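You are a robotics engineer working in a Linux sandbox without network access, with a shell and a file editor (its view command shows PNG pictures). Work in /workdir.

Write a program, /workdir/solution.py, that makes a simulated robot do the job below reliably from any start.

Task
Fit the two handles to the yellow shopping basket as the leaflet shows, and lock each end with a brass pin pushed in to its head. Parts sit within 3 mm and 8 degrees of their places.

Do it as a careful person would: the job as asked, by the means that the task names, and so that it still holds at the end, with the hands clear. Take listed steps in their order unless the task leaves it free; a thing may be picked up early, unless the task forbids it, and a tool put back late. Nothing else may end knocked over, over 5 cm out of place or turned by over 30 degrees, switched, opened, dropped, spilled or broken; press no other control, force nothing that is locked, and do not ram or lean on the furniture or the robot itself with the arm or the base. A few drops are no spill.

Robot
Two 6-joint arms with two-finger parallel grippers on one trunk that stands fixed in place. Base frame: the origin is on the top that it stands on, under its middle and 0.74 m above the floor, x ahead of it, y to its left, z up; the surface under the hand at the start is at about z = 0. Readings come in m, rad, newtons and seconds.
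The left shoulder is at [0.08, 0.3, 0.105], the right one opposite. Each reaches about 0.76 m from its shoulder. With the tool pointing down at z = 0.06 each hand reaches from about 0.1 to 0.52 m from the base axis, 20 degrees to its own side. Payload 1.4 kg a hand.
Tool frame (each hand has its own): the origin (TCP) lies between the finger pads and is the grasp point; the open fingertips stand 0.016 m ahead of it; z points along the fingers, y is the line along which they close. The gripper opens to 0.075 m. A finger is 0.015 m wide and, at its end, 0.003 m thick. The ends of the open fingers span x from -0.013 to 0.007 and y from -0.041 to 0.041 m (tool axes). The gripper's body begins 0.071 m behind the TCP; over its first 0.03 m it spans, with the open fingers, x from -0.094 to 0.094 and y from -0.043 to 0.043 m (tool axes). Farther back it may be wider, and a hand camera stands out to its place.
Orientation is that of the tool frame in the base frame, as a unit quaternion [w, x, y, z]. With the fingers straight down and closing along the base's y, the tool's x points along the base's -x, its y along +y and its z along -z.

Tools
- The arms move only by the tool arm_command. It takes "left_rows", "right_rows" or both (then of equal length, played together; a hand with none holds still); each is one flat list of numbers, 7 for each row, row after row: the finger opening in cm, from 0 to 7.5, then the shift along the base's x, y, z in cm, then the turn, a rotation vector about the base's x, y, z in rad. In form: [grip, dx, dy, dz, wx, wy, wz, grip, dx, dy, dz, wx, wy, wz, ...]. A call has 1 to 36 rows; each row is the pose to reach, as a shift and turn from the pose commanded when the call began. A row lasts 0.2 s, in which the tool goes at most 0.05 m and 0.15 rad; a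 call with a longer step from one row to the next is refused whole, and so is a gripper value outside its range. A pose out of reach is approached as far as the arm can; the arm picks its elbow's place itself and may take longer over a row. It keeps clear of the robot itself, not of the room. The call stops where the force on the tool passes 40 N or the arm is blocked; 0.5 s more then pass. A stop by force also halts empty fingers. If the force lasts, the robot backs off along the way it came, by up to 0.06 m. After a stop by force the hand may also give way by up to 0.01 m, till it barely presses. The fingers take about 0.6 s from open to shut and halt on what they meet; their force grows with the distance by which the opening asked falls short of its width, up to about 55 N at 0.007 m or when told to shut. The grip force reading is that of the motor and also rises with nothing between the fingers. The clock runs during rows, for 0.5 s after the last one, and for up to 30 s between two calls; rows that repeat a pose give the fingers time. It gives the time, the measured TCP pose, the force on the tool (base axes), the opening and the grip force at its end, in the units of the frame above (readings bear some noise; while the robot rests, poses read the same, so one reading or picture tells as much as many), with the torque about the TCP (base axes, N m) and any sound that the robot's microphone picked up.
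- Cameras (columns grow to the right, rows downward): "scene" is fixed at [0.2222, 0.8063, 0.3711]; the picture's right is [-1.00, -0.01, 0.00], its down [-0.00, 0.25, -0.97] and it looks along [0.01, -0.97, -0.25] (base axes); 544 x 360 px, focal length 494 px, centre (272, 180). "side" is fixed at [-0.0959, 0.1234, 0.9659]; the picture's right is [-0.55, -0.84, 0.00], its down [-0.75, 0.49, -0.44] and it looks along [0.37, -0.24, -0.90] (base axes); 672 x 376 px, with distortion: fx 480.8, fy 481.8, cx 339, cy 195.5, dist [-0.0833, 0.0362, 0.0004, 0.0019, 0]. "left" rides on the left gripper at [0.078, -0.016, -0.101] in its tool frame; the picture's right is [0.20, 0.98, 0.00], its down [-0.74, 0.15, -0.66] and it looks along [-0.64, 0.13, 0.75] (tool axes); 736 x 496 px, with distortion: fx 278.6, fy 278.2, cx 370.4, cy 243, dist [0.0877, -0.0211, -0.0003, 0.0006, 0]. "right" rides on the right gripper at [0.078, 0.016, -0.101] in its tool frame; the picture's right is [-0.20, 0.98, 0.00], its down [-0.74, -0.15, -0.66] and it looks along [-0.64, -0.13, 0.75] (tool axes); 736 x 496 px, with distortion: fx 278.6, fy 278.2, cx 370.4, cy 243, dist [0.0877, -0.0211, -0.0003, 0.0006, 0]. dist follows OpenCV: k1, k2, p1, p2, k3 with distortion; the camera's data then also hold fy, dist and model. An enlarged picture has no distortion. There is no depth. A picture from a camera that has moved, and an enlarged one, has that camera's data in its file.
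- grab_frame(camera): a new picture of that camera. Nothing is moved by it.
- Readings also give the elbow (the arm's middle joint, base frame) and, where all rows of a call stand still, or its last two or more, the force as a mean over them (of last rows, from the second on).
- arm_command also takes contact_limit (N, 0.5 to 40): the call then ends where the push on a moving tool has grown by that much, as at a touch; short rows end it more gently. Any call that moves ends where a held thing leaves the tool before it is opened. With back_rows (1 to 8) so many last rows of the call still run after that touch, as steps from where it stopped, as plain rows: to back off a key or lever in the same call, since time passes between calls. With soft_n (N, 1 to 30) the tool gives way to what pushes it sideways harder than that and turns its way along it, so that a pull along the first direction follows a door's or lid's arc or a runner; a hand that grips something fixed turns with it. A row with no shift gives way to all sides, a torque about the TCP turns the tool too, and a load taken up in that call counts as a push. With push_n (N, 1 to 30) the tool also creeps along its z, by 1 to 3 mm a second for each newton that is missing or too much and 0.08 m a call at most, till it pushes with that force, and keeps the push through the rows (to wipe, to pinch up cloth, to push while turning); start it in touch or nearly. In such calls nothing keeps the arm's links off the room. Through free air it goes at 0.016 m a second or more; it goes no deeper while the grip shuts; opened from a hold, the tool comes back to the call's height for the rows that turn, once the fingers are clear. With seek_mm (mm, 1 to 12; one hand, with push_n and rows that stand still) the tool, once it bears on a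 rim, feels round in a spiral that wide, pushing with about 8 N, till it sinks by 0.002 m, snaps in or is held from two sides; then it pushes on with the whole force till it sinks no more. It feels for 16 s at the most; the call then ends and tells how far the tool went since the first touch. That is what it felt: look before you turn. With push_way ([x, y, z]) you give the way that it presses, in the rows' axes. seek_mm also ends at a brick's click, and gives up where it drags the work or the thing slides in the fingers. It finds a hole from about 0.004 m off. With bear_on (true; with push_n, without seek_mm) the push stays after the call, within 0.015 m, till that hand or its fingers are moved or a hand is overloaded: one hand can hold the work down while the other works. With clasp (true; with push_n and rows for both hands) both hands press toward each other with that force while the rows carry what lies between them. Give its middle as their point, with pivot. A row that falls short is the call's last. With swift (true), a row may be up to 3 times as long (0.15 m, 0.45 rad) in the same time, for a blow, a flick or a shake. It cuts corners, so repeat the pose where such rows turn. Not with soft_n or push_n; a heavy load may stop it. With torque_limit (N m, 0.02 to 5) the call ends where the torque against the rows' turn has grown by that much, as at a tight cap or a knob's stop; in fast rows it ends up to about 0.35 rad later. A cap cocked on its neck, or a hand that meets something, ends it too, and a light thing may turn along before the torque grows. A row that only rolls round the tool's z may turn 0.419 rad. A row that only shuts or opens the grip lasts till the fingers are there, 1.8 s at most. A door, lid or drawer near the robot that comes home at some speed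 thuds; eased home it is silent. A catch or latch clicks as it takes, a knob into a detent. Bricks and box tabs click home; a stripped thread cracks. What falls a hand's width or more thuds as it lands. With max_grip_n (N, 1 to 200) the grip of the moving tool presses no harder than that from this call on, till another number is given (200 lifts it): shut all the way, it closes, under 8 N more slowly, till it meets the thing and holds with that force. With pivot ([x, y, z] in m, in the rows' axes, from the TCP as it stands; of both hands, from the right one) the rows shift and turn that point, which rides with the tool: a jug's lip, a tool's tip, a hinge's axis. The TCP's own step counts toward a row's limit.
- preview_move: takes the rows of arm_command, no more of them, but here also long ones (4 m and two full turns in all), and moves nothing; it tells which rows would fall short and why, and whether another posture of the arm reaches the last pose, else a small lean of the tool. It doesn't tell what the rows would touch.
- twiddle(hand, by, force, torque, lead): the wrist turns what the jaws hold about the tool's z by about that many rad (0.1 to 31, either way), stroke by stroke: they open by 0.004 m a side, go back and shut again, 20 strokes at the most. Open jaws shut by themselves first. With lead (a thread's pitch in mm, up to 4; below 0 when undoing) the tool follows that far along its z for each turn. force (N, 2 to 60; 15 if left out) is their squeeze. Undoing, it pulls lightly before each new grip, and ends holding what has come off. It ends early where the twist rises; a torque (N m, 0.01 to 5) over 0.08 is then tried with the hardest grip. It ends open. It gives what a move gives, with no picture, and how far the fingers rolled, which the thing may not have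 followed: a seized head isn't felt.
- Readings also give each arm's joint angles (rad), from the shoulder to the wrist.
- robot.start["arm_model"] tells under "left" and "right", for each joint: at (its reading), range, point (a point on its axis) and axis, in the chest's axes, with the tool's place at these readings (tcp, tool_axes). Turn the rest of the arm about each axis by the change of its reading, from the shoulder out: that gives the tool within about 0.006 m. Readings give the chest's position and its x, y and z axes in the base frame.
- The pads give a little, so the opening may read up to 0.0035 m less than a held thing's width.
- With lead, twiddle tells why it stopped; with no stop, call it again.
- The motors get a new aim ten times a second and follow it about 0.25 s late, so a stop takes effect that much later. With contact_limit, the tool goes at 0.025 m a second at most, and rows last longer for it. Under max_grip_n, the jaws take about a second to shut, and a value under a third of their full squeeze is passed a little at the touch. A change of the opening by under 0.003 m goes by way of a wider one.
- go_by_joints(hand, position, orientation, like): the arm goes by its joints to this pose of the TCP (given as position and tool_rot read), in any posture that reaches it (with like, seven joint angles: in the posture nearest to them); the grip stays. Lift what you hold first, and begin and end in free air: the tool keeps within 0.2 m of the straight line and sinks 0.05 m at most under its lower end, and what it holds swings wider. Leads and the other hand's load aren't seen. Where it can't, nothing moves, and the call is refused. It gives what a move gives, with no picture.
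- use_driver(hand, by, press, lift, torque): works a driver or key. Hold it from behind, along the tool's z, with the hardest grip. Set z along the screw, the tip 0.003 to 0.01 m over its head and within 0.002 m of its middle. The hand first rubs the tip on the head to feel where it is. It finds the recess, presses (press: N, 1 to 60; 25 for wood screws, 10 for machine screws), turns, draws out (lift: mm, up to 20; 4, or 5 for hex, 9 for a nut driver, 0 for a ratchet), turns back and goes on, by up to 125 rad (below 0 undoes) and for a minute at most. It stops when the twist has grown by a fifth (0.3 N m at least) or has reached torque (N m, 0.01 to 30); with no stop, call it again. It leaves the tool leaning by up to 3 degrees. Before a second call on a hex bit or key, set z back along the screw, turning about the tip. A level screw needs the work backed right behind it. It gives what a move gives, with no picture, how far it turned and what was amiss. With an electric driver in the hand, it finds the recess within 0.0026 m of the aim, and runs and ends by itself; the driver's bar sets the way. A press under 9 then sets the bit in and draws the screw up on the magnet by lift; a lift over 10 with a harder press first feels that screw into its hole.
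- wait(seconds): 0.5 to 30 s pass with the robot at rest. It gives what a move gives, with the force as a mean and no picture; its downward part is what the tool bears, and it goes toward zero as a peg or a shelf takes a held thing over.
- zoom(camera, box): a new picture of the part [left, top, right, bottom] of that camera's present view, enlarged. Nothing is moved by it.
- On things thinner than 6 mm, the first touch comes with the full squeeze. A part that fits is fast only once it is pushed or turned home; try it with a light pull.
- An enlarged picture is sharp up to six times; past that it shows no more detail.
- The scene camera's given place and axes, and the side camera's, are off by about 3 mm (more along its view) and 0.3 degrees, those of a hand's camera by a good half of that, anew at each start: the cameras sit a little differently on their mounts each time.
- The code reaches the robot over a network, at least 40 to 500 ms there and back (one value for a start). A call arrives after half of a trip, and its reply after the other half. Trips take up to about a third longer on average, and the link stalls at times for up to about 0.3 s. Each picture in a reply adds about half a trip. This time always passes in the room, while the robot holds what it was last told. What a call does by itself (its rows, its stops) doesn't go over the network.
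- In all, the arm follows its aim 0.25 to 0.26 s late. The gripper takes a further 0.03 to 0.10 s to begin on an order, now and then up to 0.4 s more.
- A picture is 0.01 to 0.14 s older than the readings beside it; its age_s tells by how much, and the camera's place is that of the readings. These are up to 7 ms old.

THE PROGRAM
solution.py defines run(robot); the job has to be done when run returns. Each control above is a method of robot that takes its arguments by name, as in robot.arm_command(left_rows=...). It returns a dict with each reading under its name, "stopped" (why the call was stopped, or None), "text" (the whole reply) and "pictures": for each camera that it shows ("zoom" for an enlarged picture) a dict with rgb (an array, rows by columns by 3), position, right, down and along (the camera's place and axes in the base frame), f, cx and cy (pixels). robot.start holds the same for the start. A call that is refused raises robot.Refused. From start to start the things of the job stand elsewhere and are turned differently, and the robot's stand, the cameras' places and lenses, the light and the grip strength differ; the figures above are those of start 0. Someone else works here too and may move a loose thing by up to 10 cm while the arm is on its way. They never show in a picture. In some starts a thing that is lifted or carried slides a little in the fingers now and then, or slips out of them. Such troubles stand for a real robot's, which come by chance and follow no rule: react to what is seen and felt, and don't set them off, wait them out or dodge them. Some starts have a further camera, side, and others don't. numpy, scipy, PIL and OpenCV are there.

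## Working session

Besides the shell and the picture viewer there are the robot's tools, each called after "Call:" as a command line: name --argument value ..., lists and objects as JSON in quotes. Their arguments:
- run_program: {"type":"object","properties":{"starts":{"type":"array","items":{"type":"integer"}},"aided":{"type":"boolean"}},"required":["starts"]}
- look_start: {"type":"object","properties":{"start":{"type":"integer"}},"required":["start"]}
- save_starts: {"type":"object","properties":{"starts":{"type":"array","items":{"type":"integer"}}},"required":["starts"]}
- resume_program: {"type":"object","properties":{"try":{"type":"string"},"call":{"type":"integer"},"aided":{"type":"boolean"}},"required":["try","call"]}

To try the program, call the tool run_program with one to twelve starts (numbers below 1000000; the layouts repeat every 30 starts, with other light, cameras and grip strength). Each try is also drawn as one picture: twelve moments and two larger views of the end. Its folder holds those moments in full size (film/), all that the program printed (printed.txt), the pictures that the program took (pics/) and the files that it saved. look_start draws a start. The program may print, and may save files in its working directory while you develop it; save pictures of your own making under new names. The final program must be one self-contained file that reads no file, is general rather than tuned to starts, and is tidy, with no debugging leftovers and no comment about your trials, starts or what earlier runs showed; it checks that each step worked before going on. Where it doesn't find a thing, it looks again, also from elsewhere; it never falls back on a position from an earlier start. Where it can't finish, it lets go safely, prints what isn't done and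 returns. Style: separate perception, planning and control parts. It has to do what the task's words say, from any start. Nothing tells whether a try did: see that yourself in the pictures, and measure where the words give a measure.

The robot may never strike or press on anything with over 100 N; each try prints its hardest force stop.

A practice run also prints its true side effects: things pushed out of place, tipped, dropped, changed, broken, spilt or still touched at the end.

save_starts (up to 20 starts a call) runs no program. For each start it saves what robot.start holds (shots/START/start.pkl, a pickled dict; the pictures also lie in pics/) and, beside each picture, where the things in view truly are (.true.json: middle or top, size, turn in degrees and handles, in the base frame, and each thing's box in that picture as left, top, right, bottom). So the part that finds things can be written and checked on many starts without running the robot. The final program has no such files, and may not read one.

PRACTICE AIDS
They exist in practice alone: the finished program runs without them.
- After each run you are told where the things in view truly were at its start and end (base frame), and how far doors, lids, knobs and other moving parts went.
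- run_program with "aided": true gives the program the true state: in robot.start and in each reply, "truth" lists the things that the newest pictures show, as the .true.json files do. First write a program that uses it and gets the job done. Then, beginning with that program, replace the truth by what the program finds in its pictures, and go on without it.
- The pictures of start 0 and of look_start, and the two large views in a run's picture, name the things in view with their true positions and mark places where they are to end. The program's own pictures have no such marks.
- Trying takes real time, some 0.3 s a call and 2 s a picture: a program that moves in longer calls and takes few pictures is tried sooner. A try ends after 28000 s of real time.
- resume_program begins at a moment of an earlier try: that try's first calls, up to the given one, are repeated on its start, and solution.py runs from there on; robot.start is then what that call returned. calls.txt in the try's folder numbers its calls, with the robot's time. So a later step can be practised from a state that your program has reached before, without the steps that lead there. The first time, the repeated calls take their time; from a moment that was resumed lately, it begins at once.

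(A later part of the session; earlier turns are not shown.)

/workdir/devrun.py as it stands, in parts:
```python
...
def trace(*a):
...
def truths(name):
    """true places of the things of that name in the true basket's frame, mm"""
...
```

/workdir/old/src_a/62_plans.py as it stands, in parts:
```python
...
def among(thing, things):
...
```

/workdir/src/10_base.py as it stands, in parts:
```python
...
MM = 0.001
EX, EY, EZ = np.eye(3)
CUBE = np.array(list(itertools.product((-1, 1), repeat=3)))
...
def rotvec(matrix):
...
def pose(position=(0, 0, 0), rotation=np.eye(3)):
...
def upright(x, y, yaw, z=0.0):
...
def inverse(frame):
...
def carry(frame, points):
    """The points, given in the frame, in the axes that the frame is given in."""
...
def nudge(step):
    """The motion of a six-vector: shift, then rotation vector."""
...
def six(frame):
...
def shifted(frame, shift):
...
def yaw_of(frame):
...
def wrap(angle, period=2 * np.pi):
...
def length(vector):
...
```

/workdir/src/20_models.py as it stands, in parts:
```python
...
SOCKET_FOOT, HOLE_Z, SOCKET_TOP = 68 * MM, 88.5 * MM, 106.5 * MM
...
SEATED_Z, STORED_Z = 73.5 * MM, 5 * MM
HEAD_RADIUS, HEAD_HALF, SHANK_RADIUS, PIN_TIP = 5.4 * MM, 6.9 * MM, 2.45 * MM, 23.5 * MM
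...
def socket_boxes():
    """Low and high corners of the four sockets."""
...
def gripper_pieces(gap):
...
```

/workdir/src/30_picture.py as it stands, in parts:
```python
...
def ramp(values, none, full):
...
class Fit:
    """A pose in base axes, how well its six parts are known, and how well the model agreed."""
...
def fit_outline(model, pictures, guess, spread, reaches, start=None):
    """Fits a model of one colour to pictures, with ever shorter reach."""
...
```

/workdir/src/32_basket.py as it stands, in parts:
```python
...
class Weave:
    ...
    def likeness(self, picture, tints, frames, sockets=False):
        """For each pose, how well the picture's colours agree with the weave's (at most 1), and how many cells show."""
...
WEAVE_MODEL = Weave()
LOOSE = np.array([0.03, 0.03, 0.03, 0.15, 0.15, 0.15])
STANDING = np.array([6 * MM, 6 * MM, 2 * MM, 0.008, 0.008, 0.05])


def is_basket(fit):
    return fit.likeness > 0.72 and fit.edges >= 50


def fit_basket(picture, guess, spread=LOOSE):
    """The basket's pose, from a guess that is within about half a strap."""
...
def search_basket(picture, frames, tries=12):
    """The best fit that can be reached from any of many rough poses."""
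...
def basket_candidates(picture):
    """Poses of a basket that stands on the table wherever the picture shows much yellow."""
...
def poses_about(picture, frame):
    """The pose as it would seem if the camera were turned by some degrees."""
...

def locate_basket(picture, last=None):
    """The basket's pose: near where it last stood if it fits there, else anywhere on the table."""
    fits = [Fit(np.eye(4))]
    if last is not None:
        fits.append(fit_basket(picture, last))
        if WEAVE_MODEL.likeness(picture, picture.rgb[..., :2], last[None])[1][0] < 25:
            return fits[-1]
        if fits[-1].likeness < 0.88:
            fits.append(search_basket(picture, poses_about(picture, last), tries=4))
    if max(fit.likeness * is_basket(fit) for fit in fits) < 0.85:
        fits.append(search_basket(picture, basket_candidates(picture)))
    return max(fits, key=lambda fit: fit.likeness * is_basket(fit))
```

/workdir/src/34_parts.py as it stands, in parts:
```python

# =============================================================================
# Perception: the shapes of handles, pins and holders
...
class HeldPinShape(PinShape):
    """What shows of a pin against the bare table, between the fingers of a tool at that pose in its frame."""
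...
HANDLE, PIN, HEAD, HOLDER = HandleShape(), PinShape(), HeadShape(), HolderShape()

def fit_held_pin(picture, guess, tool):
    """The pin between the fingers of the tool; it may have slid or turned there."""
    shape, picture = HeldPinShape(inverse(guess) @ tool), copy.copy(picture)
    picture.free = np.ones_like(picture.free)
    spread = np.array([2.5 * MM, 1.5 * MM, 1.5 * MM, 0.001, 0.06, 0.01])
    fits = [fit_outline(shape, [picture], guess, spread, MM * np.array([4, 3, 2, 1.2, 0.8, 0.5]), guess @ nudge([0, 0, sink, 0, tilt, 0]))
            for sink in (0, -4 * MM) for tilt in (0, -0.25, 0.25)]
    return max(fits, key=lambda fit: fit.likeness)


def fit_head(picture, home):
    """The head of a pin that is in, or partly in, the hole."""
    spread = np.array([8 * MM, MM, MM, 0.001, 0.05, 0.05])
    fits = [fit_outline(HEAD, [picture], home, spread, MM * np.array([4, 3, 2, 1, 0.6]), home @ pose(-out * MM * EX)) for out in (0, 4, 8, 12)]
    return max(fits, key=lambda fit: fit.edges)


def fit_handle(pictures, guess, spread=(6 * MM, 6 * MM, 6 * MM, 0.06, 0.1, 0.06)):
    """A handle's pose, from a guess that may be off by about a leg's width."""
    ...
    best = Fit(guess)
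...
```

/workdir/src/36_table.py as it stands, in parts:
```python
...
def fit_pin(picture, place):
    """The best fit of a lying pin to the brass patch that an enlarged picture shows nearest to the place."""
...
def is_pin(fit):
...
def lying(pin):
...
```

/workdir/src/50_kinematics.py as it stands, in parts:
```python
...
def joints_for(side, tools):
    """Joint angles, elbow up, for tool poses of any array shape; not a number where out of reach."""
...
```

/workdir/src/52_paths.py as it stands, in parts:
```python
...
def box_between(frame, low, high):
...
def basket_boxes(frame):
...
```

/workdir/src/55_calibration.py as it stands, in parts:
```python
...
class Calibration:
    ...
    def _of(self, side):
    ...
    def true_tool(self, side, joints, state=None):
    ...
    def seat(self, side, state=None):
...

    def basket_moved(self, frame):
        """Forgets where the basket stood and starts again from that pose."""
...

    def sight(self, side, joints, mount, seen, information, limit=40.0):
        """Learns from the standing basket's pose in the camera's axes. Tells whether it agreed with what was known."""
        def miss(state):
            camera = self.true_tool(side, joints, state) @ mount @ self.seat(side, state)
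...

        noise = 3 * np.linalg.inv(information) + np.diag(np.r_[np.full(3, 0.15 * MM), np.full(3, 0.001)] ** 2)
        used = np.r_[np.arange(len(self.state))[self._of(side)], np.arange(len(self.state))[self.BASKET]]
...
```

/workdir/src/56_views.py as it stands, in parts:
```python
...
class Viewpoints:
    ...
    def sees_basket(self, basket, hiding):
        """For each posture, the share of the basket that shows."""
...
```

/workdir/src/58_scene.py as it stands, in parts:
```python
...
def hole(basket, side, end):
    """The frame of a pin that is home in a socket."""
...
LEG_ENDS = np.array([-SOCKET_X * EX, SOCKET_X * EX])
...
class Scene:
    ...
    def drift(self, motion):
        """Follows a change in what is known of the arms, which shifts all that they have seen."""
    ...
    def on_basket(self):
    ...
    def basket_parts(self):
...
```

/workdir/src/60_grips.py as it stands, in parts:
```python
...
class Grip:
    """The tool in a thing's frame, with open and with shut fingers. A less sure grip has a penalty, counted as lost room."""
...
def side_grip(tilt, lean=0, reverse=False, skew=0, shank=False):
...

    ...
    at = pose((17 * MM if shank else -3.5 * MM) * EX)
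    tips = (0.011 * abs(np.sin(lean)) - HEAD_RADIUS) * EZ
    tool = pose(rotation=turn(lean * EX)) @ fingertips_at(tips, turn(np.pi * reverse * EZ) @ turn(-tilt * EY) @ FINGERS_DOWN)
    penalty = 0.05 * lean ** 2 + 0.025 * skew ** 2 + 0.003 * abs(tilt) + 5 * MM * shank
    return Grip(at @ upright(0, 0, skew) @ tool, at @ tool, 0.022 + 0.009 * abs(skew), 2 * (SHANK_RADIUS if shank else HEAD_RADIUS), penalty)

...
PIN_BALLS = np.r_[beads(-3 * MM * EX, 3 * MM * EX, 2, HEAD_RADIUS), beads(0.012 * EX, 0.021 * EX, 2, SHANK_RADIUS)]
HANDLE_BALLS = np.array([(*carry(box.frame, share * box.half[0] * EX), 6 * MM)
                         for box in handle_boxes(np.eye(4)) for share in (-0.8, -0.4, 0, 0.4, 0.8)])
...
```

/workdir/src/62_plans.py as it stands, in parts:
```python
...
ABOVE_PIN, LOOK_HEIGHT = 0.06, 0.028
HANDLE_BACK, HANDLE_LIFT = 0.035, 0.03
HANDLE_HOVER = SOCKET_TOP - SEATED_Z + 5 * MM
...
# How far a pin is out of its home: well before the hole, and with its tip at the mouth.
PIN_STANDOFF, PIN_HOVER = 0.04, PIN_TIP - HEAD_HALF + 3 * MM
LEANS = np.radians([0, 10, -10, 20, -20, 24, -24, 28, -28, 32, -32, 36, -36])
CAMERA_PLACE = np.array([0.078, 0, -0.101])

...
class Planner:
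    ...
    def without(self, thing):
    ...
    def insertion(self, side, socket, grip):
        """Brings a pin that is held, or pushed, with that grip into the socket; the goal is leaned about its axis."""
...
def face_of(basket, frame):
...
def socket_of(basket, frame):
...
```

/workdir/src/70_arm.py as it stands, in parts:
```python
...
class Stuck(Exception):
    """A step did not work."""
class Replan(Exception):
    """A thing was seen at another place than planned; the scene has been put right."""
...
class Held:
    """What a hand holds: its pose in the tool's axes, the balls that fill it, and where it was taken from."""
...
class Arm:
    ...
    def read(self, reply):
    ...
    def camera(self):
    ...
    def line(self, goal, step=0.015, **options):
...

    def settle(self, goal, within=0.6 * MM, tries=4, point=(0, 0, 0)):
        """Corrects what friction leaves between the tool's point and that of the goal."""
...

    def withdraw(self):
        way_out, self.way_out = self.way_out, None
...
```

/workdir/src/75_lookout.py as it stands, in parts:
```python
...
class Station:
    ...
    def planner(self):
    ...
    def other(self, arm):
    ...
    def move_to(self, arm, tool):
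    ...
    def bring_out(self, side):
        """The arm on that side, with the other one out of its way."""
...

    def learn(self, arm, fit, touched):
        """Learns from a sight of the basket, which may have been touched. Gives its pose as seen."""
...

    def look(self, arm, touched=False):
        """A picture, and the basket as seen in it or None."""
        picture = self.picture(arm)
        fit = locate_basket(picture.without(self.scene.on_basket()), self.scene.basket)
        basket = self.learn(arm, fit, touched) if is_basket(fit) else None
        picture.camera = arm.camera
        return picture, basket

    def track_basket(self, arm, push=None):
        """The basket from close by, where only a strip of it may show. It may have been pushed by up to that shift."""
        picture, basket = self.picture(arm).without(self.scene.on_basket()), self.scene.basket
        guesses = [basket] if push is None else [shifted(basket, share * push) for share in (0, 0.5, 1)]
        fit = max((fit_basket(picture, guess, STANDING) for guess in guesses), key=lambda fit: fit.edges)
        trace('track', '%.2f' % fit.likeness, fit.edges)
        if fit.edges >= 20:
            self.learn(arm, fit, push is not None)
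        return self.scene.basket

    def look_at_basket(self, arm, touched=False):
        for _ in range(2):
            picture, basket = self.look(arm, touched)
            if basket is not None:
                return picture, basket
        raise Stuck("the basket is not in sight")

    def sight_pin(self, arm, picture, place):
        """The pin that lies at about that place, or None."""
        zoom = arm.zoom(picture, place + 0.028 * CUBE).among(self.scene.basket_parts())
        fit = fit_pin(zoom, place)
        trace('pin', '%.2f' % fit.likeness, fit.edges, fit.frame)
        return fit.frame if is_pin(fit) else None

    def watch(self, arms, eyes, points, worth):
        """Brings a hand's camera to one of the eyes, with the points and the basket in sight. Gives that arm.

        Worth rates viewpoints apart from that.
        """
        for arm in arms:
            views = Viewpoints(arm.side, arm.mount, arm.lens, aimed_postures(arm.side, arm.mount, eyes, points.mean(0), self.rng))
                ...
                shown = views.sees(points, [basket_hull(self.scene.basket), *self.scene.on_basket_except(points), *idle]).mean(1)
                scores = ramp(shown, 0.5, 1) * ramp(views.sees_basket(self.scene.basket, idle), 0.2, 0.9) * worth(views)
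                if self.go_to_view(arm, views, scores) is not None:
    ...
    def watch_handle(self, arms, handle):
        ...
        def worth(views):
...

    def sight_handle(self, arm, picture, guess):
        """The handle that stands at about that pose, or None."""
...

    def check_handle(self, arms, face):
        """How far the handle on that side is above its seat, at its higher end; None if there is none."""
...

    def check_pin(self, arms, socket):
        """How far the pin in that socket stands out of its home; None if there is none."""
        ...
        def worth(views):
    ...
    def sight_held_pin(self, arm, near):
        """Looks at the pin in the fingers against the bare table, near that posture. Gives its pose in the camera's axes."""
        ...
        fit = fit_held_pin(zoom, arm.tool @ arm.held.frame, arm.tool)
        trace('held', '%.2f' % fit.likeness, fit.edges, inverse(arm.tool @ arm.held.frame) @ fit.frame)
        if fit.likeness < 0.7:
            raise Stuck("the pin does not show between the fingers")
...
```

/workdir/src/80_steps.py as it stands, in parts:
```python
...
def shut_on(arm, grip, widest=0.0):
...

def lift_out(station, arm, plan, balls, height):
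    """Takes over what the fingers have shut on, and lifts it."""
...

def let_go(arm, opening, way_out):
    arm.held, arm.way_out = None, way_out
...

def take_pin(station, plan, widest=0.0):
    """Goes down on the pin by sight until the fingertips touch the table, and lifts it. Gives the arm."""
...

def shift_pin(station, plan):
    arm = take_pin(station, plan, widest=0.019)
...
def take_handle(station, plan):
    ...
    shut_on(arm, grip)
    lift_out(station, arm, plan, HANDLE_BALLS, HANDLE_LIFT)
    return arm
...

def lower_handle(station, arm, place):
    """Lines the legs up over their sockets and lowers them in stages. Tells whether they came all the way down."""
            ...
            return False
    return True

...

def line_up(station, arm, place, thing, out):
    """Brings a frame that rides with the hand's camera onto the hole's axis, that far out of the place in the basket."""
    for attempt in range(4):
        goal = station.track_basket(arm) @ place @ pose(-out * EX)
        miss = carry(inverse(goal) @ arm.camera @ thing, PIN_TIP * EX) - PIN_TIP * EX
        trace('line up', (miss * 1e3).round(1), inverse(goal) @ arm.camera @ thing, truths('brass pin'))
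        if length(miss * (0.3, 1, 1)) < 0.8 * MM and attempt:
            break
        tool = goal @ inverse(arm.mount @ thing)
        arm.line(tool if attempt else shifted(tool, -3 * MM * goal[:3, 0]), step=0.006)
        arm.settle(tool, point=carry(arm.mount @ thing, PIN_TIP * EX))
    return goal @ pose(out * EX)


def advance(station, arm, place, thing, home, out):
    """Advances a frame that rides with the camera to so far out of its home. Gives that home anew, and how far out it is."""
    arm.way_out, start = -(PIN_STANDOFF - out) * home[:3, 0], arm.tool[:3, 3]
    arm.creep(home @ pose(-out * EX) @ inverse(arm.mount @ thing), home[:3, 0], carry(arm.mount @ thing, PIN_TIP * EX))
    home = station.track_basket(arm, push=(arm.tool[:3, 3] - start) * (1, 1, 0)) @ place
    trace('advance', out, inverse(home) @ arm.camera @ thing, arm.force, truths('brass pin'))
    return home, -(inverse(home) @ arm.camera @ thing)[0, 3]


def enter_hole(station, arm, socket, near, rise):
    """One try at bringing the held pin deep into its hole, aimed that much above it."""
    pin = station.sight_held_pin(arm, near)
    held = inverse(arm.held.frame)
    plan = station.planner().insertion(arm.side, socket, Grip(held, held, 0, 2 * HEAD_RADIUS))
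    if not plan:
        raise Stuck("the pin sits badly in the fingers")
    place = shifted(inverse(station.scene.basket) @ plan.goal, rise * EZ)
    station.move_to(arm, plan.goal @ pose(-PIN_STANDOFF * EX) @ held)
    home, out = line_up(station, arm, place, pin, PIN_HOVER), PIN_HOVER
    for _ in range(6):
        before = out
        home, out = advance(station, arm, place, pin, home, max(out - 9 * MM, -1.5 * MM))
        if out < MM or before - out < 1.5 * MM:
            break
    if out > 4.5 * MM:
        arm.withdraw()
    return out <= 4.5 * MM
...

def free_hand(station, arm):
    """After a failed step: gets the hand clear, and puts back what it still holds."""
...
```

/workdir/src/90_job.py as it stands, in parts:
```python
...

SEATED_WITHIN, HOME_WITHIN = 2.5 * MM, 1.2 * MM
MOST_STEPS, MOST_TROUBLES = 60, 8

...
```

```bash
cd /workdir && cp -r src old/src_b && python - <<'E'
def edit(p,*pairs):
    s=open(p).read()
    for a,b in pairs:
        if isinstance(a,tuple):
            i=s.index(a[0]); j=s.index(a[1],i+1) if a[1] else len(s); s=s[:i]+b+s[j:]
        else:
            assert s.count(a)==1,(p,a,s.count(a)); s=s.replace(a,b)
    open(p,'w').write(s)
open('ed.py','w').write('''def edit(p,*pairs):
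    p='/workdir/src/'+p; s=open(p).read()
    for a,b in pairs:
        if isinstance(a,tuple):
            i=s.index(a[0]); j=s.index(a[1],i+1) if a[1] else len(s); s=s[:i]+b+s[j:]
        else:
            assert s.count(a)==1,(p,a,s.count(a)); s=s.replace(a,b)
    open(p,'w').write(s)
''')
from ed import edit
edit('32_basket.py',
("    return fit.likeness > 0.72 and fit.edges >= 50","    return fit.edges >= 25 and fit.likeness > 0.7 + 3 / fit.edges"),
(("def locate_basket(",None),'''def locate_basket(picture, last=None):
    """The basket's pose: near where it last stood if it fits there, else anywhere on the table.

    Where only a strip of it is in view, it is looked for near that place alone.
    """
    fits, cells = [Fit(np.eye(4))], np.inf
    if last is not None:
        cells = WEAVE_MODEL.likeness(picture, picture.rgb[..., :2], last[None])[1][0]
        for x, y in NEAR_SHIFTS if cells >= 8 else ():
            fits.append(fit_basket(picture, last @ pose((x, y, 0)), STANDING))
            if is_basket(fits[-1]) and fits[-1].likeness > 0.88:
                return fits[-1]
        if cells >= 60:
            fits.append(search_basket(picture, poses_about(picture, last), tries=4))
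    if cells >= 60 and max(fit.likeness * is_basket(fit) for fit in fits) < 0.85:
        fits.append(search_basket(picture, basket_candidates(picture)))
    return max(fits, key=lambda fit: fit.likeness * is_basket(fit))
'''),
("STANDING = np.array([6 * MM, 6 * MM, 2 * MM, 0.008, 0.008, 0.05])\n","STANDING = np.array([6 * MM, 6 * MM, 3 * MM, 0.012, 0.012, 0.05])\nNEAR_SHIFTS = 8 * MM * np.array(sorted(itertools.product((0, -1, 1), repeat=2), key=np.linalg.norm))\n"))
edit('34_parts.py',
(("def fit_held_pin(","def fit_head("),'''def fit_held_pin(picture, guess, tool):
    """The pin between the fingers of the tool; it may have slid or turned there."""
    shape, picture = HeldPinShape(inverse(guess) @ tool), copy.copy(picture)
    picture.free = np.ones_like(picture.free)
    spread = np.array([6 * MM, 1.5 * MM, MM, 0.001, 0.04, 0.01])
    best = Fit(guess)
    for sink, tilt in itertools.product((0, -4 * MM, 4 * MM), (0, -0.25, 0.25)):
        start = guess @ nudge([0, 0, sink, 0, tilt, 0])
        best = max(best, fit_outline(shape, [picture], guess, spread, MM * np.array([4, 3, 2, 1.2, 0.8, 0.5]), start), key=lambda fit: fit.likeness)
        if best.likeness > 0.9:
            break
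    return best


'''),
(("def fit_handle(",None),'''def in_fingers(held):
    """How freely a thing with that pose in the tool's axes moves between the pads, as a covariance in its own axes."""
    slopes = np.column_stack([six(inverse(held) @ nudge(1e-4 * step) @ held) / 1e-4 for step in np.eye(6)])
    return slopes @ np.diag(np.square([6 * MM, 6 * MM, 6 * MM, 0.0015, 0.1, 0.0015])) @ slopes.T


UPRIGHT = np.array([6 * MM, 6 * MM, 6 * MM, 0.02, 0.05, 0.06])


def fit_handle(pictures, guess, spread=UPRIGHT):
    """A handle's pose, from a guess that may be off by about a leg's width."""
    starts = [guess] + [guess @ nudge([x, 0, z, 0, 0, 0]) for x, z in MM * np.array([(9, 0), (-9, 0), (0, 9), (0, -9)])]
    best = Fit(guess)
    for start in starts:
        fit = fit_outline(HANDLE, pictures, guess, spread, MM * np.array([9, 6, 4, 2.5, 1.5, 1]), start)
        best = max(best, fit, key=lambda fit: fit.likeness)
        if best.likeness > 0.7:
            break
    return best
'''))
edit('55_calibration.py',
(("    def basket_moved(","    def sight("),''),
('''    def sight(self, side, joints, mount, seen, information, limit=40.0):
        """Learns from the standing basket's pose in the camera's axes. Tells whether it agreed with what was known."""
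''','''    def sight(self, side, joints, mount, seen, information, moved):
        """Learns from the standing basket's pose in the camera's axes. Tells whether it agreed with what was known.

        If the basket may have been moved, its old place is forgotten.
        """
'''),
(("        noise = 3 * np","        return True"),'''        prior, covariance = self.state.copy(), self.covariance.copy()
        if moved:
            basket = self.true_tool(side, joints) @ mount @ self.seat(side) @ seen
            prior[self.BASKET] = (*basket[:2, 3], yaw_of(basket))
            covariance[self.BASKET] = covariance[:, self.BASKET] = 0
            covariance[self.BASKET, self.BASKET] = np.diag([0.05, 0.05, 0.3]) ** 2
        noise = 3 * np.linalg.inv(information) + np.diag(np.r_[np.full(3, 0.15 * MM), np.full(3, 0.001)] ** 2)
        used = np.r_[np.arange(len(prior))[self._of(side)], np.arange(len(prior))[self.BASKET]]
        state, slopes = prior, np.zeros((6, len(prior)))
        for _ in range(2):
            here = miss(state)
            for index in used:
                slopes[:, index] = (miss(state + 1e-5 * (np.arange(len(state)) == index)) - here) / 1e-5
            surprise = slopes @ (state - prior) - here
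            weight = np.linalg.inv(slopes @ covariance @ slopes.T + noise)
            gain = covariance @ slopes.T @ weight
            state = prior + gain @ surprise
        self.surprise = surprise @ weight @ surprise
        if self.surprise > (80 if moved else 40):
            return False
        covariance -= gain @ slopes @ covariance
        self.state, self.covariance = state, (covariance + covariance.T) / 2
'''))
edit('70_arm.py',
(("    def settle(","    def withdraw("),'''    def twisted(self, goal):
        return length(rotvec(goal @ inverse(self.tool))) > 0.015

    def correct(self, goal, point):
        """One step that brings the tool's point to that of the goal; a slight twist is left as it is."""
        self.line(goal if self.twisted(goal) else shifted(self.tool, carry(goal, point) - carry(self.tool, point)))

    def settle(self, goal, within=0.6 * MM, tries=4, point=(0, 0, 0)):
        """Corrects what friction leaves between the tool's point and that of the goal."""
        for _ in range(tries):
            if length(carry(goal, point) - carry(self.tool, point)) < within and not self.twisted(goal):
                break
            self.correct(goal, point)

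    def creep(self, goal, direction, point, step=3 * MM):
        """Advances along the goal's line in short calls that correct each other, unless something blocks it."""
        distance = (carry(goal, point) - carry(self.tool, point)) @ direction
        for left in np.linspace(distance, 0, int(abs(distance) / step) + 2)[1:]:
            if (carry(goal, point) - carry(self.tool, point)) @ direction - left > step + 3 * MM:
                break
            self.correct(shifted(goal, -left * direction), point)

    def touch_down(self, goal, step=2.5 * MM):
        """Sinks along the goal's upright line until the tool lags behind its orders. Gives that lag."""
        lag = 0.0
        for _ in range(8):
            height = self.tool[2, 3]
            self.line(shifted(self.tool, (*(goal - self.tool)[:2, 3], -step)))
            lag += step - (height - self.tool[2, 3])
            if lag > 4 * MM:
                break
        return lag

    def lowest(self):
        """The height of the fingertips' lowest corner."""
        return carry(self.tool, np.concatenate(gripper_pieces(self.gap)[:2]))[:, 2].min()

    def pause(self):
        self.read(self.robot.wait(seconds=0.5))

'''))
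edit('75_lookout.py',
(("    def learn(","    def watch("),'''    def look(self, arm, touched=False):
        """A picture, and the basket as seen in it or None. It learns from the basket, which may have been touched.

        A sight that is at odds with what is known is repeated before it is believed.
        """
        for repeated in (False, True):
            picture, before = self.picture(arm), self.scene.basket
            fit = locate_basket(picture.without(self.scene.on_basket()), before)
            if not is_basket(fit):
                trace('no basket', '%.2f' % fit.likeness, fit.edges)
                return picture, None
            seen = inverse(picture.camera) @ fit.frame
            for moved in (True,) if touched or before is None else (False, True) if repeated else (False,):
                if self.calibration.sight(arm.side, arm.angles, arm.given_mount, seen, fit.information, moved):
                    if not moved:
                        self.scene.drift(self.calibration.basket @ inverse(before))
                    self.scene.basket, picture.camera = self.calibration.basket, arm.camera
                    trace('look', arm.name, '%.2f' % fit.likeness, fit.edges, 'chi %.1f' % self.calibration.surprise, self.scene.basket)
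                    return picture, picture.camera @ seen
                trace('ODD', arm.name, '%.2f' % fit.likeness, fit.edges, 'chi %.1f' % self.calibration.surprise, fit.frame)
            arm.pause()
        return picture, None if before is None else fit.frame

    def look_at_basket(self, arm, touched=False):
        for _ in range(2):
            picture, basket = self.look(arm, touched)
            if basket is not None:
                return picture, basket
        raise Stuck("the basket is not in sight")

    def sight_pin(self, arm, picture, place):
        """The pin that lies at about that place, or None."""
        zoom = arm.zoom(picture, place + 0.028 * CUBE).among(self.scene.basket_parts())
        fit = fit_pin(zoom, place)
        trace('pin', '%.2f' % fit.likeness, fit.edges, fit.frame)
        return fit.frame if is_pin(fit) else None

'''),
(("    def sight_handle(","    def check_handle("),'''    def sight_handle(self, arm, picture, guess, spread=UPRIGHT):
        """The handle that is at about that pose, or None."""
        picture = picture.among(basket_boxes(self.scene.basket) + list(map(holder_box, self.scene.holders)))
        zoom = arm.zoom(picture, carry(guess, CUBE * (0.065, 0.005, 0.065) + 0.06 * EZ))
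        fit = fit_handle([zoom.without([box_between(self.scene.basket, *ends) for ends in socket_boxes()], 0.005)], guess, spread)
        trace('handle', '%.2f' % fit.likeness, fit.edges, inverse(guess) @ fit.frame)
        return fit.frame if fit.likeness > 0.45 and fit.edges >= 25 else None

'''),
(("    def check_handle(","    def check_pin("),'''    def height_of_handle(self, arm, face):
        """How far the handle on that side is above its seat, at its higher end; None if there is none."""
        picture, basket = self.look_at_basket(arm)
        for height in (0, HANDLE_HOVER / 2):
            handle = self.sight_handle(arm, picture, shifted(seat(basket, face), height * EZ))
            if handle is not None:
                return carry(inverse(seat(basket, face)) @ handle, LEG_ENDS)[:, 2].max()
        return None

    def check_handle(self, arms, face):
        return self.height_of_handle(self.watch_handle(arms, seat(self.scene.basket, face)), face)

'''),
("                scores = ramp(shown, 0.5, 1) * ramp(views.sees_basket(self.scene.basket, idle), 0.2, 0.9) * worth(views)","                scores = ramp(shown, 0.5, 1) * ramp(views.sees_basket(self.scene.basket, idle), 0.3, 0.9) * worth(views)"))
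edit('80_steps.py',
(("def lift_out(","def let_go("),'''def lift_out(station, arm, plan, tool, balls, height):
    """Takes over what the fingers have shut on, with the tool at that pose in its frame, and lifts it."""
    arm.held = Held(inverse(tool), balls, arm.tool @ inverse(tool))
    station.scene = station.scene.without(plan.thing)
    arm.way_out = height * EZ
    arm.withdraw()


'''),
(("def take_pin(","def shift_pin("),'''def close_in_on_pin(station, arm, plan):
    """Goes down by sight to just above the pin. Gives its pose, and the eye from which that was last seen."""
    pin, eye = plan.thing, None
    for height in (LOOK_HEIGHT, 7 * MM):
        seen = station.sight_pin(arm, station.picture(arm), pin[:3, 3])
        if seen is not None:
            if length(seen[:2, 3] - plan.thing[:2, 3]) > 0.012 or abs(wrap(yaw_of(seen) - yaw_of(plan.thing))) > 0.2:
                plan.thing[:] = lying(seen)
                raise Replan("a pin lies elsewhere")
            pin, eye = upright(*seen[:2, 3], yaw_of(seen), seen[2, 3]), arm.camera[:3, 3]
        elif height < LOOK_HEIGHT and eye is None:
            raise Stuck("a pin is no longer where it was")
        arm.way_out = (ABOVE_PIN - height) * EZ
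        arm.line(shifted(pin @ plan.grip.open, height * EZ), step=0.008)
        arm.settle(shifted(pin @ plan.grip.open, height * EZ), within=MM, tries=2)
    return pin, eye


def take_pin(station, plan, widest=0.0):
    """Sets the fingertips on the table astride the pin, and lifts it. Gives the arm.

    The touch tells the table's height, and so how far along the line of sight the pin lies.
    """
    arm, grip = station.bring_out(plan.side), plan.grip
    arm.opening = grip.opening
    station.move_to(arm, shifted(plan.thing @ grip.open, ABOVE_PIN * EZ))
    seen, eye = close_in_on_pin(station, arm, plan)
    pin, sight = seen, seen[:3, 3] - eye
    for tries_left in (2, 1, 0):
        lag = arm.touch_down(pin @ grip.open)
        rise = np.clip(arm.lowest() + HEAD_RADIUS - seen[2, 3], -4 * MM, 4 * MM)
        pin = shifted(seen, sight * rise / sight[2])
        miss = (arm.tool - pin @ grip.open)[:3, 3]
        trace('down', 'rise %.1f lag %.1f' % (rise * 1e3, lag * 1e3), (miss @ pin[:3, :3] * 1e3).round(1), arm.force)
        if (length(miss[:2]) < 2.2 * MM and miss[2] < 3 * MM) or not tries_left:
            break
        arm.line(shifted(arm.tool, (lag + 4 * MM) * EZ))
        arm.settle(shifted(pin @ grip.open, 4 * MM * EZ), within=MM, tries=2)
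    shut_on(arm, grip, widest)
    offset = (inverse(pin @ grip.open) @ arm.tool)[:3, 3] * (1, 0, 1)
    lift_out(station, arm, plan, grip.shut @ pose(offset), PIN_BALLS, ABOVE_PIN + lag)
    return arm


'''),
("lift_out(station, arm, plan, HANDLE_BALLS, HANDLE_LIFT)","lift_out(station, arm, plan, grip.shut, HANDLE_BALLS, HANDLE_LIFT)"),
("arm.tool @ arm.held.frame)\n    if handle is None:","arm.tool @ arm.held.frame, in_fingers(arm.held.frame))\n    if handle is None:"),
(("def lower_handle(","# ======"),'''def sink_handle(station, arm, place, goal, height):
    """Lowers the held handle to that height over its seat. Gives the seat anew, and how high the higher leg still is."""
    arm.creep(shifted(goal, height * EZ) @ inverse(arm.held.frame), -EZ, arm.held.frame[:3, 3], step=4.5 * MM)
    goal, misses = guide_handle(station, arm, place, touched=True)
    return goal, misses[:, 2].max()


def enter_sockets(station, arm, place):
    """Lines the legs up over their sockets and lowers their ends into them. Tells whether both went in."""
    for _ in range(5):
        goal, misses = guide_handle(station, arm, place)
        if np.abs(misses[:, :2]).max() < MM and np.abs(misses[:, 2] - HANDLE_HOVER).max() < 2 * MM:
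            break
        tool = shifted(goal, HANDLE_HOVER * EZ) @ inverse(arm.held.frame)
        arm.line(tool, step=0.005)
        arm.settle(tool, point=arm.held.frame[:3, 3])
    arm.way_out = 0.014 * EZ
    if sink_handle(station, arm, place, goal, HANDLE_HOVER - 0.012)[1] < SOCKET_TOP - SEATED_Z - 3.5 * MM:
        return True
    arm.withdraw()
    return False


def lower_handle(station, arm, place, face):
    """Lowers the handle in stages, then eases the grip so that it can right itself. Tells whether it is seated then."""
    goal, misses = guide_handle(station, arm, place)
    for height in (0.016, 6 * MM, -2 * MM):
        if height < misses[:, 2].min():
            goal, left = sink_handle(station, arm, place, goal, height)
            if left > height + 5 * MM:
                break
    arm.grip(arm.gap + 6 * MM)
    height = station.height_of_handle(station.other(arm), face)
    trace('eased', height, truths('basket handle'))
    if height is None or height < SEATED_WITHIN:
        return True
    arm.grip(0)
    return False


def seat_handle(station, plan):
    """Takes the handle to its sockets, while the other hand's camera guides it, and lets it go there."""
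    place, face = inverse(station.scene.basket) @ plan.goal, face_of(station.scene.basket, plan.goal)
    arm = take_handle(station, plan)
    station.move_to(arm, shifted(station.scene.basket @ place, (HANDLE_HOVER + 8 * MM) * EZ) @ plan.grip.shut)
    station.watch_handle([station.other(arm)], shifted(station.scene.basket @ place, HANDLE_HOVER / 2 * EZ))
    if not any(enter_sockets(station, arm, place) for _ in range(4)):
        raise Stuck("a handle does not go into its sockets")
    try:
        any(lower_handle(station, arm, place, face) for _ in range(3))
    finally:
        station.scene.fitted.append(face)
        let_go(arm, plan.grip.opening, -HANDLE_BACK * arm.tool[:3, 2])


'''),
(("def line_up(","def free_hand("),'''def line_up(station, arm, place, thing, out):
    """Brings a frame that rides with the hand's camera onto the hole's axis, that far out of the place in the basket."""
    tip = carry(arm.mount @ thing, PIN_TIP * EX)
    station.look(arm)
    arm.line(station.scene.basket @ place @ pose(-(out + 3 * MM) * EX) @ inverse(arm.mount @ thing), step=0.006)
    for _ in range(4):
        station.look_at_basket(arm)
        goal = station.scene.basket @ place @ pose(-out * EX)
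        miss = carry(inverse(goal) @ arm.camera @ thing, PIN_TIP * EX) - PIN_TIP * EX
        trace('line up', (miss * 1e3).round(1), inverse(goal) @ arm.camera @ thing, truths('brass pin'))
        if length(miss * (0.25, 0.7, 1)) < 0.7 * MM and not arm.twisted(goal @ inverse(arm.mount @ thing)):
            break
        arm.settle(goal @ inverse(arm.mount @ thing), within=0.5 * MM, point=tip)


def advance(station, arm, place, thing, out):
    """Advances a frame that rides with the camera to so far out of the place.

    Gives how far out it is then, and how far the place has given way.
    """
    home = station.scene.basket @ place
    arm.way_out = -(PIN_STANDOFF - out) * home[:3, 0]
    arm.creep(home @ pose(-out * EX) @ inverse(arm.mount @ thing), home[:3, 0], carry(arm.mount @ thing, PIN_TIP * EX))
    station.look_at_basket(arm, touched=True)
    from_home = inverse(station.scene.basket @ place)
    trace('advance', '%.1f' % (out * 1e3), from_home @ arm.camera @ thing, 'gave %.1f' % (-(from_home @ home)[0, 3] * 1e3), arm.force, truths('brass pin'))
    return -(from_home @ arm.camera @ thing)[0, 3], -(from_home @ home)[0, 3]


def work_in(station, arm, place, pin):
    """Advances the held pin into its hole. Where the basket gives way instead, it tries higher and lower.

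    Gives how far out the pin stays.
    """
    out, rise, step, rises = PIN_HOVER, 0.0, 6 * MM, [-1.3 * MM, 1.6 * MM, -2.6 * MM, 3 * MM]
    for _ in range(12):
        out, gave = advance(station, arm, shifted(place, rise * EZ), pin, max(out - step, -MM))
        stalled = gave > 1.2 * MM
        if out < MM or (stalled and (out < SAFE_IN_HOLE or not rises)):
            break
        step = 3 * MM if stalled else 5 * MM
        if stalled:
            rise = rises.pop(0)
            aim = shifted(station.scene.basket @ place, rise * EZ) @ pose(-(out + MM) * EX)
            arm.correct(aim @ inverse(arm.mount @ pin), carry(arm.mount @ pin, PIN_TIP * EX))
    return out


def enter_hole(station, arm, socket, near):
    """One try at bringing the held pin so deep into its hole that it stays there."""
    pin = station.sight_held_pin(arm, near)
    held = inverse(arm.held.frame)
    plan = station.planner().insertion(arm.side, socket, Grip(held, held, 0, 2 * HEAD_RADIUS))
    if not plan:
        raise Stuck("the pin sits badly in the fingers")
    place = shifted(inverse(station.scene.basket) @ plan.goal, 0.3 * MM * EZ)
    station.move_to(arm, plan.goal @ pose(-PIN_STANDOFF * EX) @ held)
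    line_up(station, arm, place, pin, PIN_HOVER)
    if work_in(station, arm, place, pin) < SAFE_IN_HOLE:
        return True
    arm.withdraw()
    return False


def insert_pin(station, plan):
    """Takes the pin to its socket and lets it go there."""
    socket = socket_of(station.scene.basket, plan.goal)
    near = joints_for(plan.side, plan.goal @ pose(-PIN_STANDOFF * EX) @ plan.grip.shut)
    arm = take_pin(station, plan)
    if not any(enter_hole(station, arm, socket, near) for _ in range(3)):
        raise Stuck("a pin does not go into its hole")
    station.scene.pinned.append(socket)
    let_go(arm, 0.02, arm.way_out)


def press_pin(station, plan):
    """Presses a pin home with shut fingertips, until the basket gives way."""
    arm = station.bring_out(plan.side)
    place, head = inverse(station.scene.basket) @ plan.goal, inverse(plan.grip.shut @ arm.mount)
    arm.opening = 0.0
    station.move_to(arm, plan.goal @ pose(-PIN_STANDOFF * EX) @ plan.grip.shut)
    line_up(station, arm, place, head, 0.012)
    given = 0.0
    for out in MM * np.array([1, -1, -2.5, -4]):
        given += advance(station, arm, place, head, out)[1]
        if given > 1.5 * MM:
            break
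    arm.withdraw()


'''))
edit('62_plans.py',("PIN_STANDOFF, PIN_HOVER = 0.04, PIN_TIP - HEAD_HALF + 3 * MM\n","PIN_STANDOFF, PIN_HOVER = 0.04, PIN_TIP - HEAD_HALF + 3 * MM\nSAFE_IN_HOLE, HOME_WITHIN, SEATED_WITHIN = 5 * MM, 1.5 * MM, 2 * MM\n"))
edit('90_job.py',("SEATED_WITHIN, HOME_WITHIN = 2.5 * MM, 1.2 * MM\n",""))
edit('60_grips.py',("    tips = (0.011 * abs(np.sin(lean)) - HEAD_RADIUS) * EZ\n","    opening = 0.022 + 0.012 * abs(skew)\n    tips = ((opening / 2 + 3 * MM) * abs(np.sin(lean)) - HEAD_RADIUS) * EZ\n"),
("at @ tool, 0.022 + 0.009 * abs(skew), 2","at @ tool, opening, 2"),
("0.05 * lean ** 2 + 0.025","0.07 * lean ** 2 + 0.025"))
E
grep -n "fit_handle(\|basket_moved\|track_basket" src/*.py; sed -n 1,60p src/36_table.py | grep -n "fit_handle" ; ./build.sh; python -c "import solution"
```

```text
src/34_parts.py:151:def fit_handle(pictures, guess, spread=UPRIGHT):
src/62_plans.py:149:    def fit_handle(self, handle, face):
src/62_plans.py:169:            plan = self.fit_handle(handle, face)
src/75_lookout.py:140:        fit = fit_handle([zoom.without([box_between(self.scene.basket, *ends) for ends in socket_boxes()], 0.005)], guess, spread)
```

```bash
cd /workdir && ls && wc -l src/*.py devrun.py exp.py && cat exp.py devrun.py build.sh pt.sh
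```

```text
__pycache__
ba.py
build.sh
cat.py
crop.py
dev.py
devrun.py
ed.py
exp.py
held.py
kin_fit.py
layouts.py
lib0.py
lib1.py
mont.py
old
pics
pinset.py
pt.sh
runs
scenes.py
shots
simplan.py
solution.py
src
start0
summ.py
t.py
t2.py
tmp
v.py
    74 src/10_base.py
    66 src/20_models.py
   242 src/30_picture.py
   151 src/32_basket.py
   160 src/34_parts.py
   158 src/36_table.py
   111 src/50_kinematics.py
   254 src/52_paths.py
    89 src/55_calibration.py
    86 src/56_views.py
    84 src/58_scene.py
   105 src/60_grips.py
   240 src/62_plans.py
   182 src/70_arm.py
   254 src/75_lookout.py
   303 src/80_steps.py
   133 src/90_job.py
    49 devrun.py
     5 exp.py
  2746 total
LIMIT=2400
MOST_TROUBLES=0
def go(robot):
    J=Job(robot); S=J.station; robot.extra=lambda:{a.name:(a.tool,a.mount) for a in S.arms.values()}|{'basket':S.scene.basket,'held':{a.name:a.held.frame for a in S.arms.values() if a.held}}
    J.work(); J.report()

import pickle
np.set_printoptions(precision=4,suppress=True,linewidth=160)
class Tap:
    """development wrapper: records every call"""
    def __init__(s,robot): s.r=robot; s.start=robot.start; s.Refused=robot.Refused; s.log=[]; s.last={k:v for k,v in robot.start.items() if k not in('pictures','text','arm_model')}; s.truth=robot.start.get('truth'); s.n=0; s.note=''; s.extra=None
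    def __getattr__(s,name):
        if name.startswith('__'): raise AttributeError(name)
        def call(**kw):
            s.n+=1
            r=getattr(s.r,name)(**kw)
            if 'left_position' in r: s.last={k:v for k,v in r.items() if k not in('pictures','text','truth')}
            if r.get('truth'): s.truth=r['truth']
            odd={k:r[k] for k in r if not k.startswith(('left_','right_','chest','left joints','right joints','head pan')) and k not in('time','stopped','text','pictures','truth')}
            if name not in('grab_frame','zoom','preview_move') and (r.get('stopped') or odd): trace('   [call',name,r.get('stopped'),odd,']')
            s.log.append(dict(n=s.n,name=name,kw=kw,read=s.last,truth=r.get('truth'),text=r['text'],note=s.note,extra=s.extra() if s.extra else None))
            return r
        return call
    def save(s): pickle.dump(s.log,open('dump.pkl','wb'))
def things(t,name): return [x for x in t or [] if x['name']==name]
def tframe(x,z=0): return upright(x['centre'][0],x['centre'][1],wrap(np.radians(x['yaw']+90),np.pi),z)
def pinframe(x): return upright(*x['centre'][:2],np.radians(x['yaw']+90),.0055)@pose((-.0083,0,0))
def mmdeg(T): return (six(T)*[1e3,1e3,1e3,57.3,57.3,57.3]).round(1)
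TAP=[]
def trace(*a):
    f=lambda x:(mmdeg(x) if x.shape==(4,4) else x.round(4)) if isinstance(x,np.ndarray) else (round(float(x),4) if isinstance(x,(float,np.floating)) else x)
    with open('trace.txt','a') as o: print(('%d %.0fs'%(TAP[0].n,TAP[0].last['time'])) if TAP else '',*map(f,a),file=o)
def truths(name):
    """true places of the things of that name in the true basket's frame, mm"""
    t=TAP[0].truth; b=things(t,'shopping basket')
    if not b: return None
    F=inverse(tframe(b[0]))
    return [(tuple((carry(F,x['centre'])*1e3).round().astype(int).tolist()),x.get('tilt')) for x in things(t,name) if x['centre'][2]>.05]
def plain(scene):
    return dict(basket=scene.basket,handles=scene.handles,pins=scene.pins,holders=scene.holders,others=[(b.frame,b.half) for b in scene.others],fitted=scene.fitted,pinned=scene.pinned)
KEPT=[]
def keep(S): 
    KEPT.append(copy.deepcopy(dict(n=TAP[0].n,scene=plain(S.scene),state=S.calibration.state,cov=S.calibration.covariance))); pickle.dump(KEPT,open('scenes.pkl','wb'))
import threading,os,time as _time,sys,traceback
LIMIT=600
def run(robot):
    robot=Tap(robot); TAP[:]=[robot]; t0=_time.time(); me=threading.get_ident()
    def bark():
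        print('WATCHDOG'); print(''.join(traceback.format_stack(sys._current_frames()[me])[-5:])); sys.stdout.flush()
        try: robot.save()
        finally: os._exit(3)
    dog=threading.Timer(LIMIT,bark); dog.daemon=True; dog.start()
    try: go(robot)
    finally: dog.cancel(); robot.save(); print('real %.0f s'%(_time.time()-t0),'cpu %.0f'%_time.process_time(),'calls',robot.n,'sim',robot.last['time'])
#!/bin/sh
cd /workdir; cat src/*.py devrun.py ${1:-exp.py} > solution.py; python3 -m py_compile solution.py
#!/bin/bash
# compact trace of a run: pt.sh RUN [from] [to]
awk -v a=${2:-0} -v b=${3:-99999} '$1>=a && $1<=b' runs/$1/trace.txt | grep -v " look " | sed 's/  */ /g; s/\[ /[/g; s/ \]/]/g' | awk '/ track /{t=$4" "$5; next} {print $0, (t?"T "t:""); t=""}' | cut -d' ' -f1,3- | sed -E 's/(line up \[[^]]*\]) \[[^]]*\]/\1/' | cut -c1-${W:-140}
```

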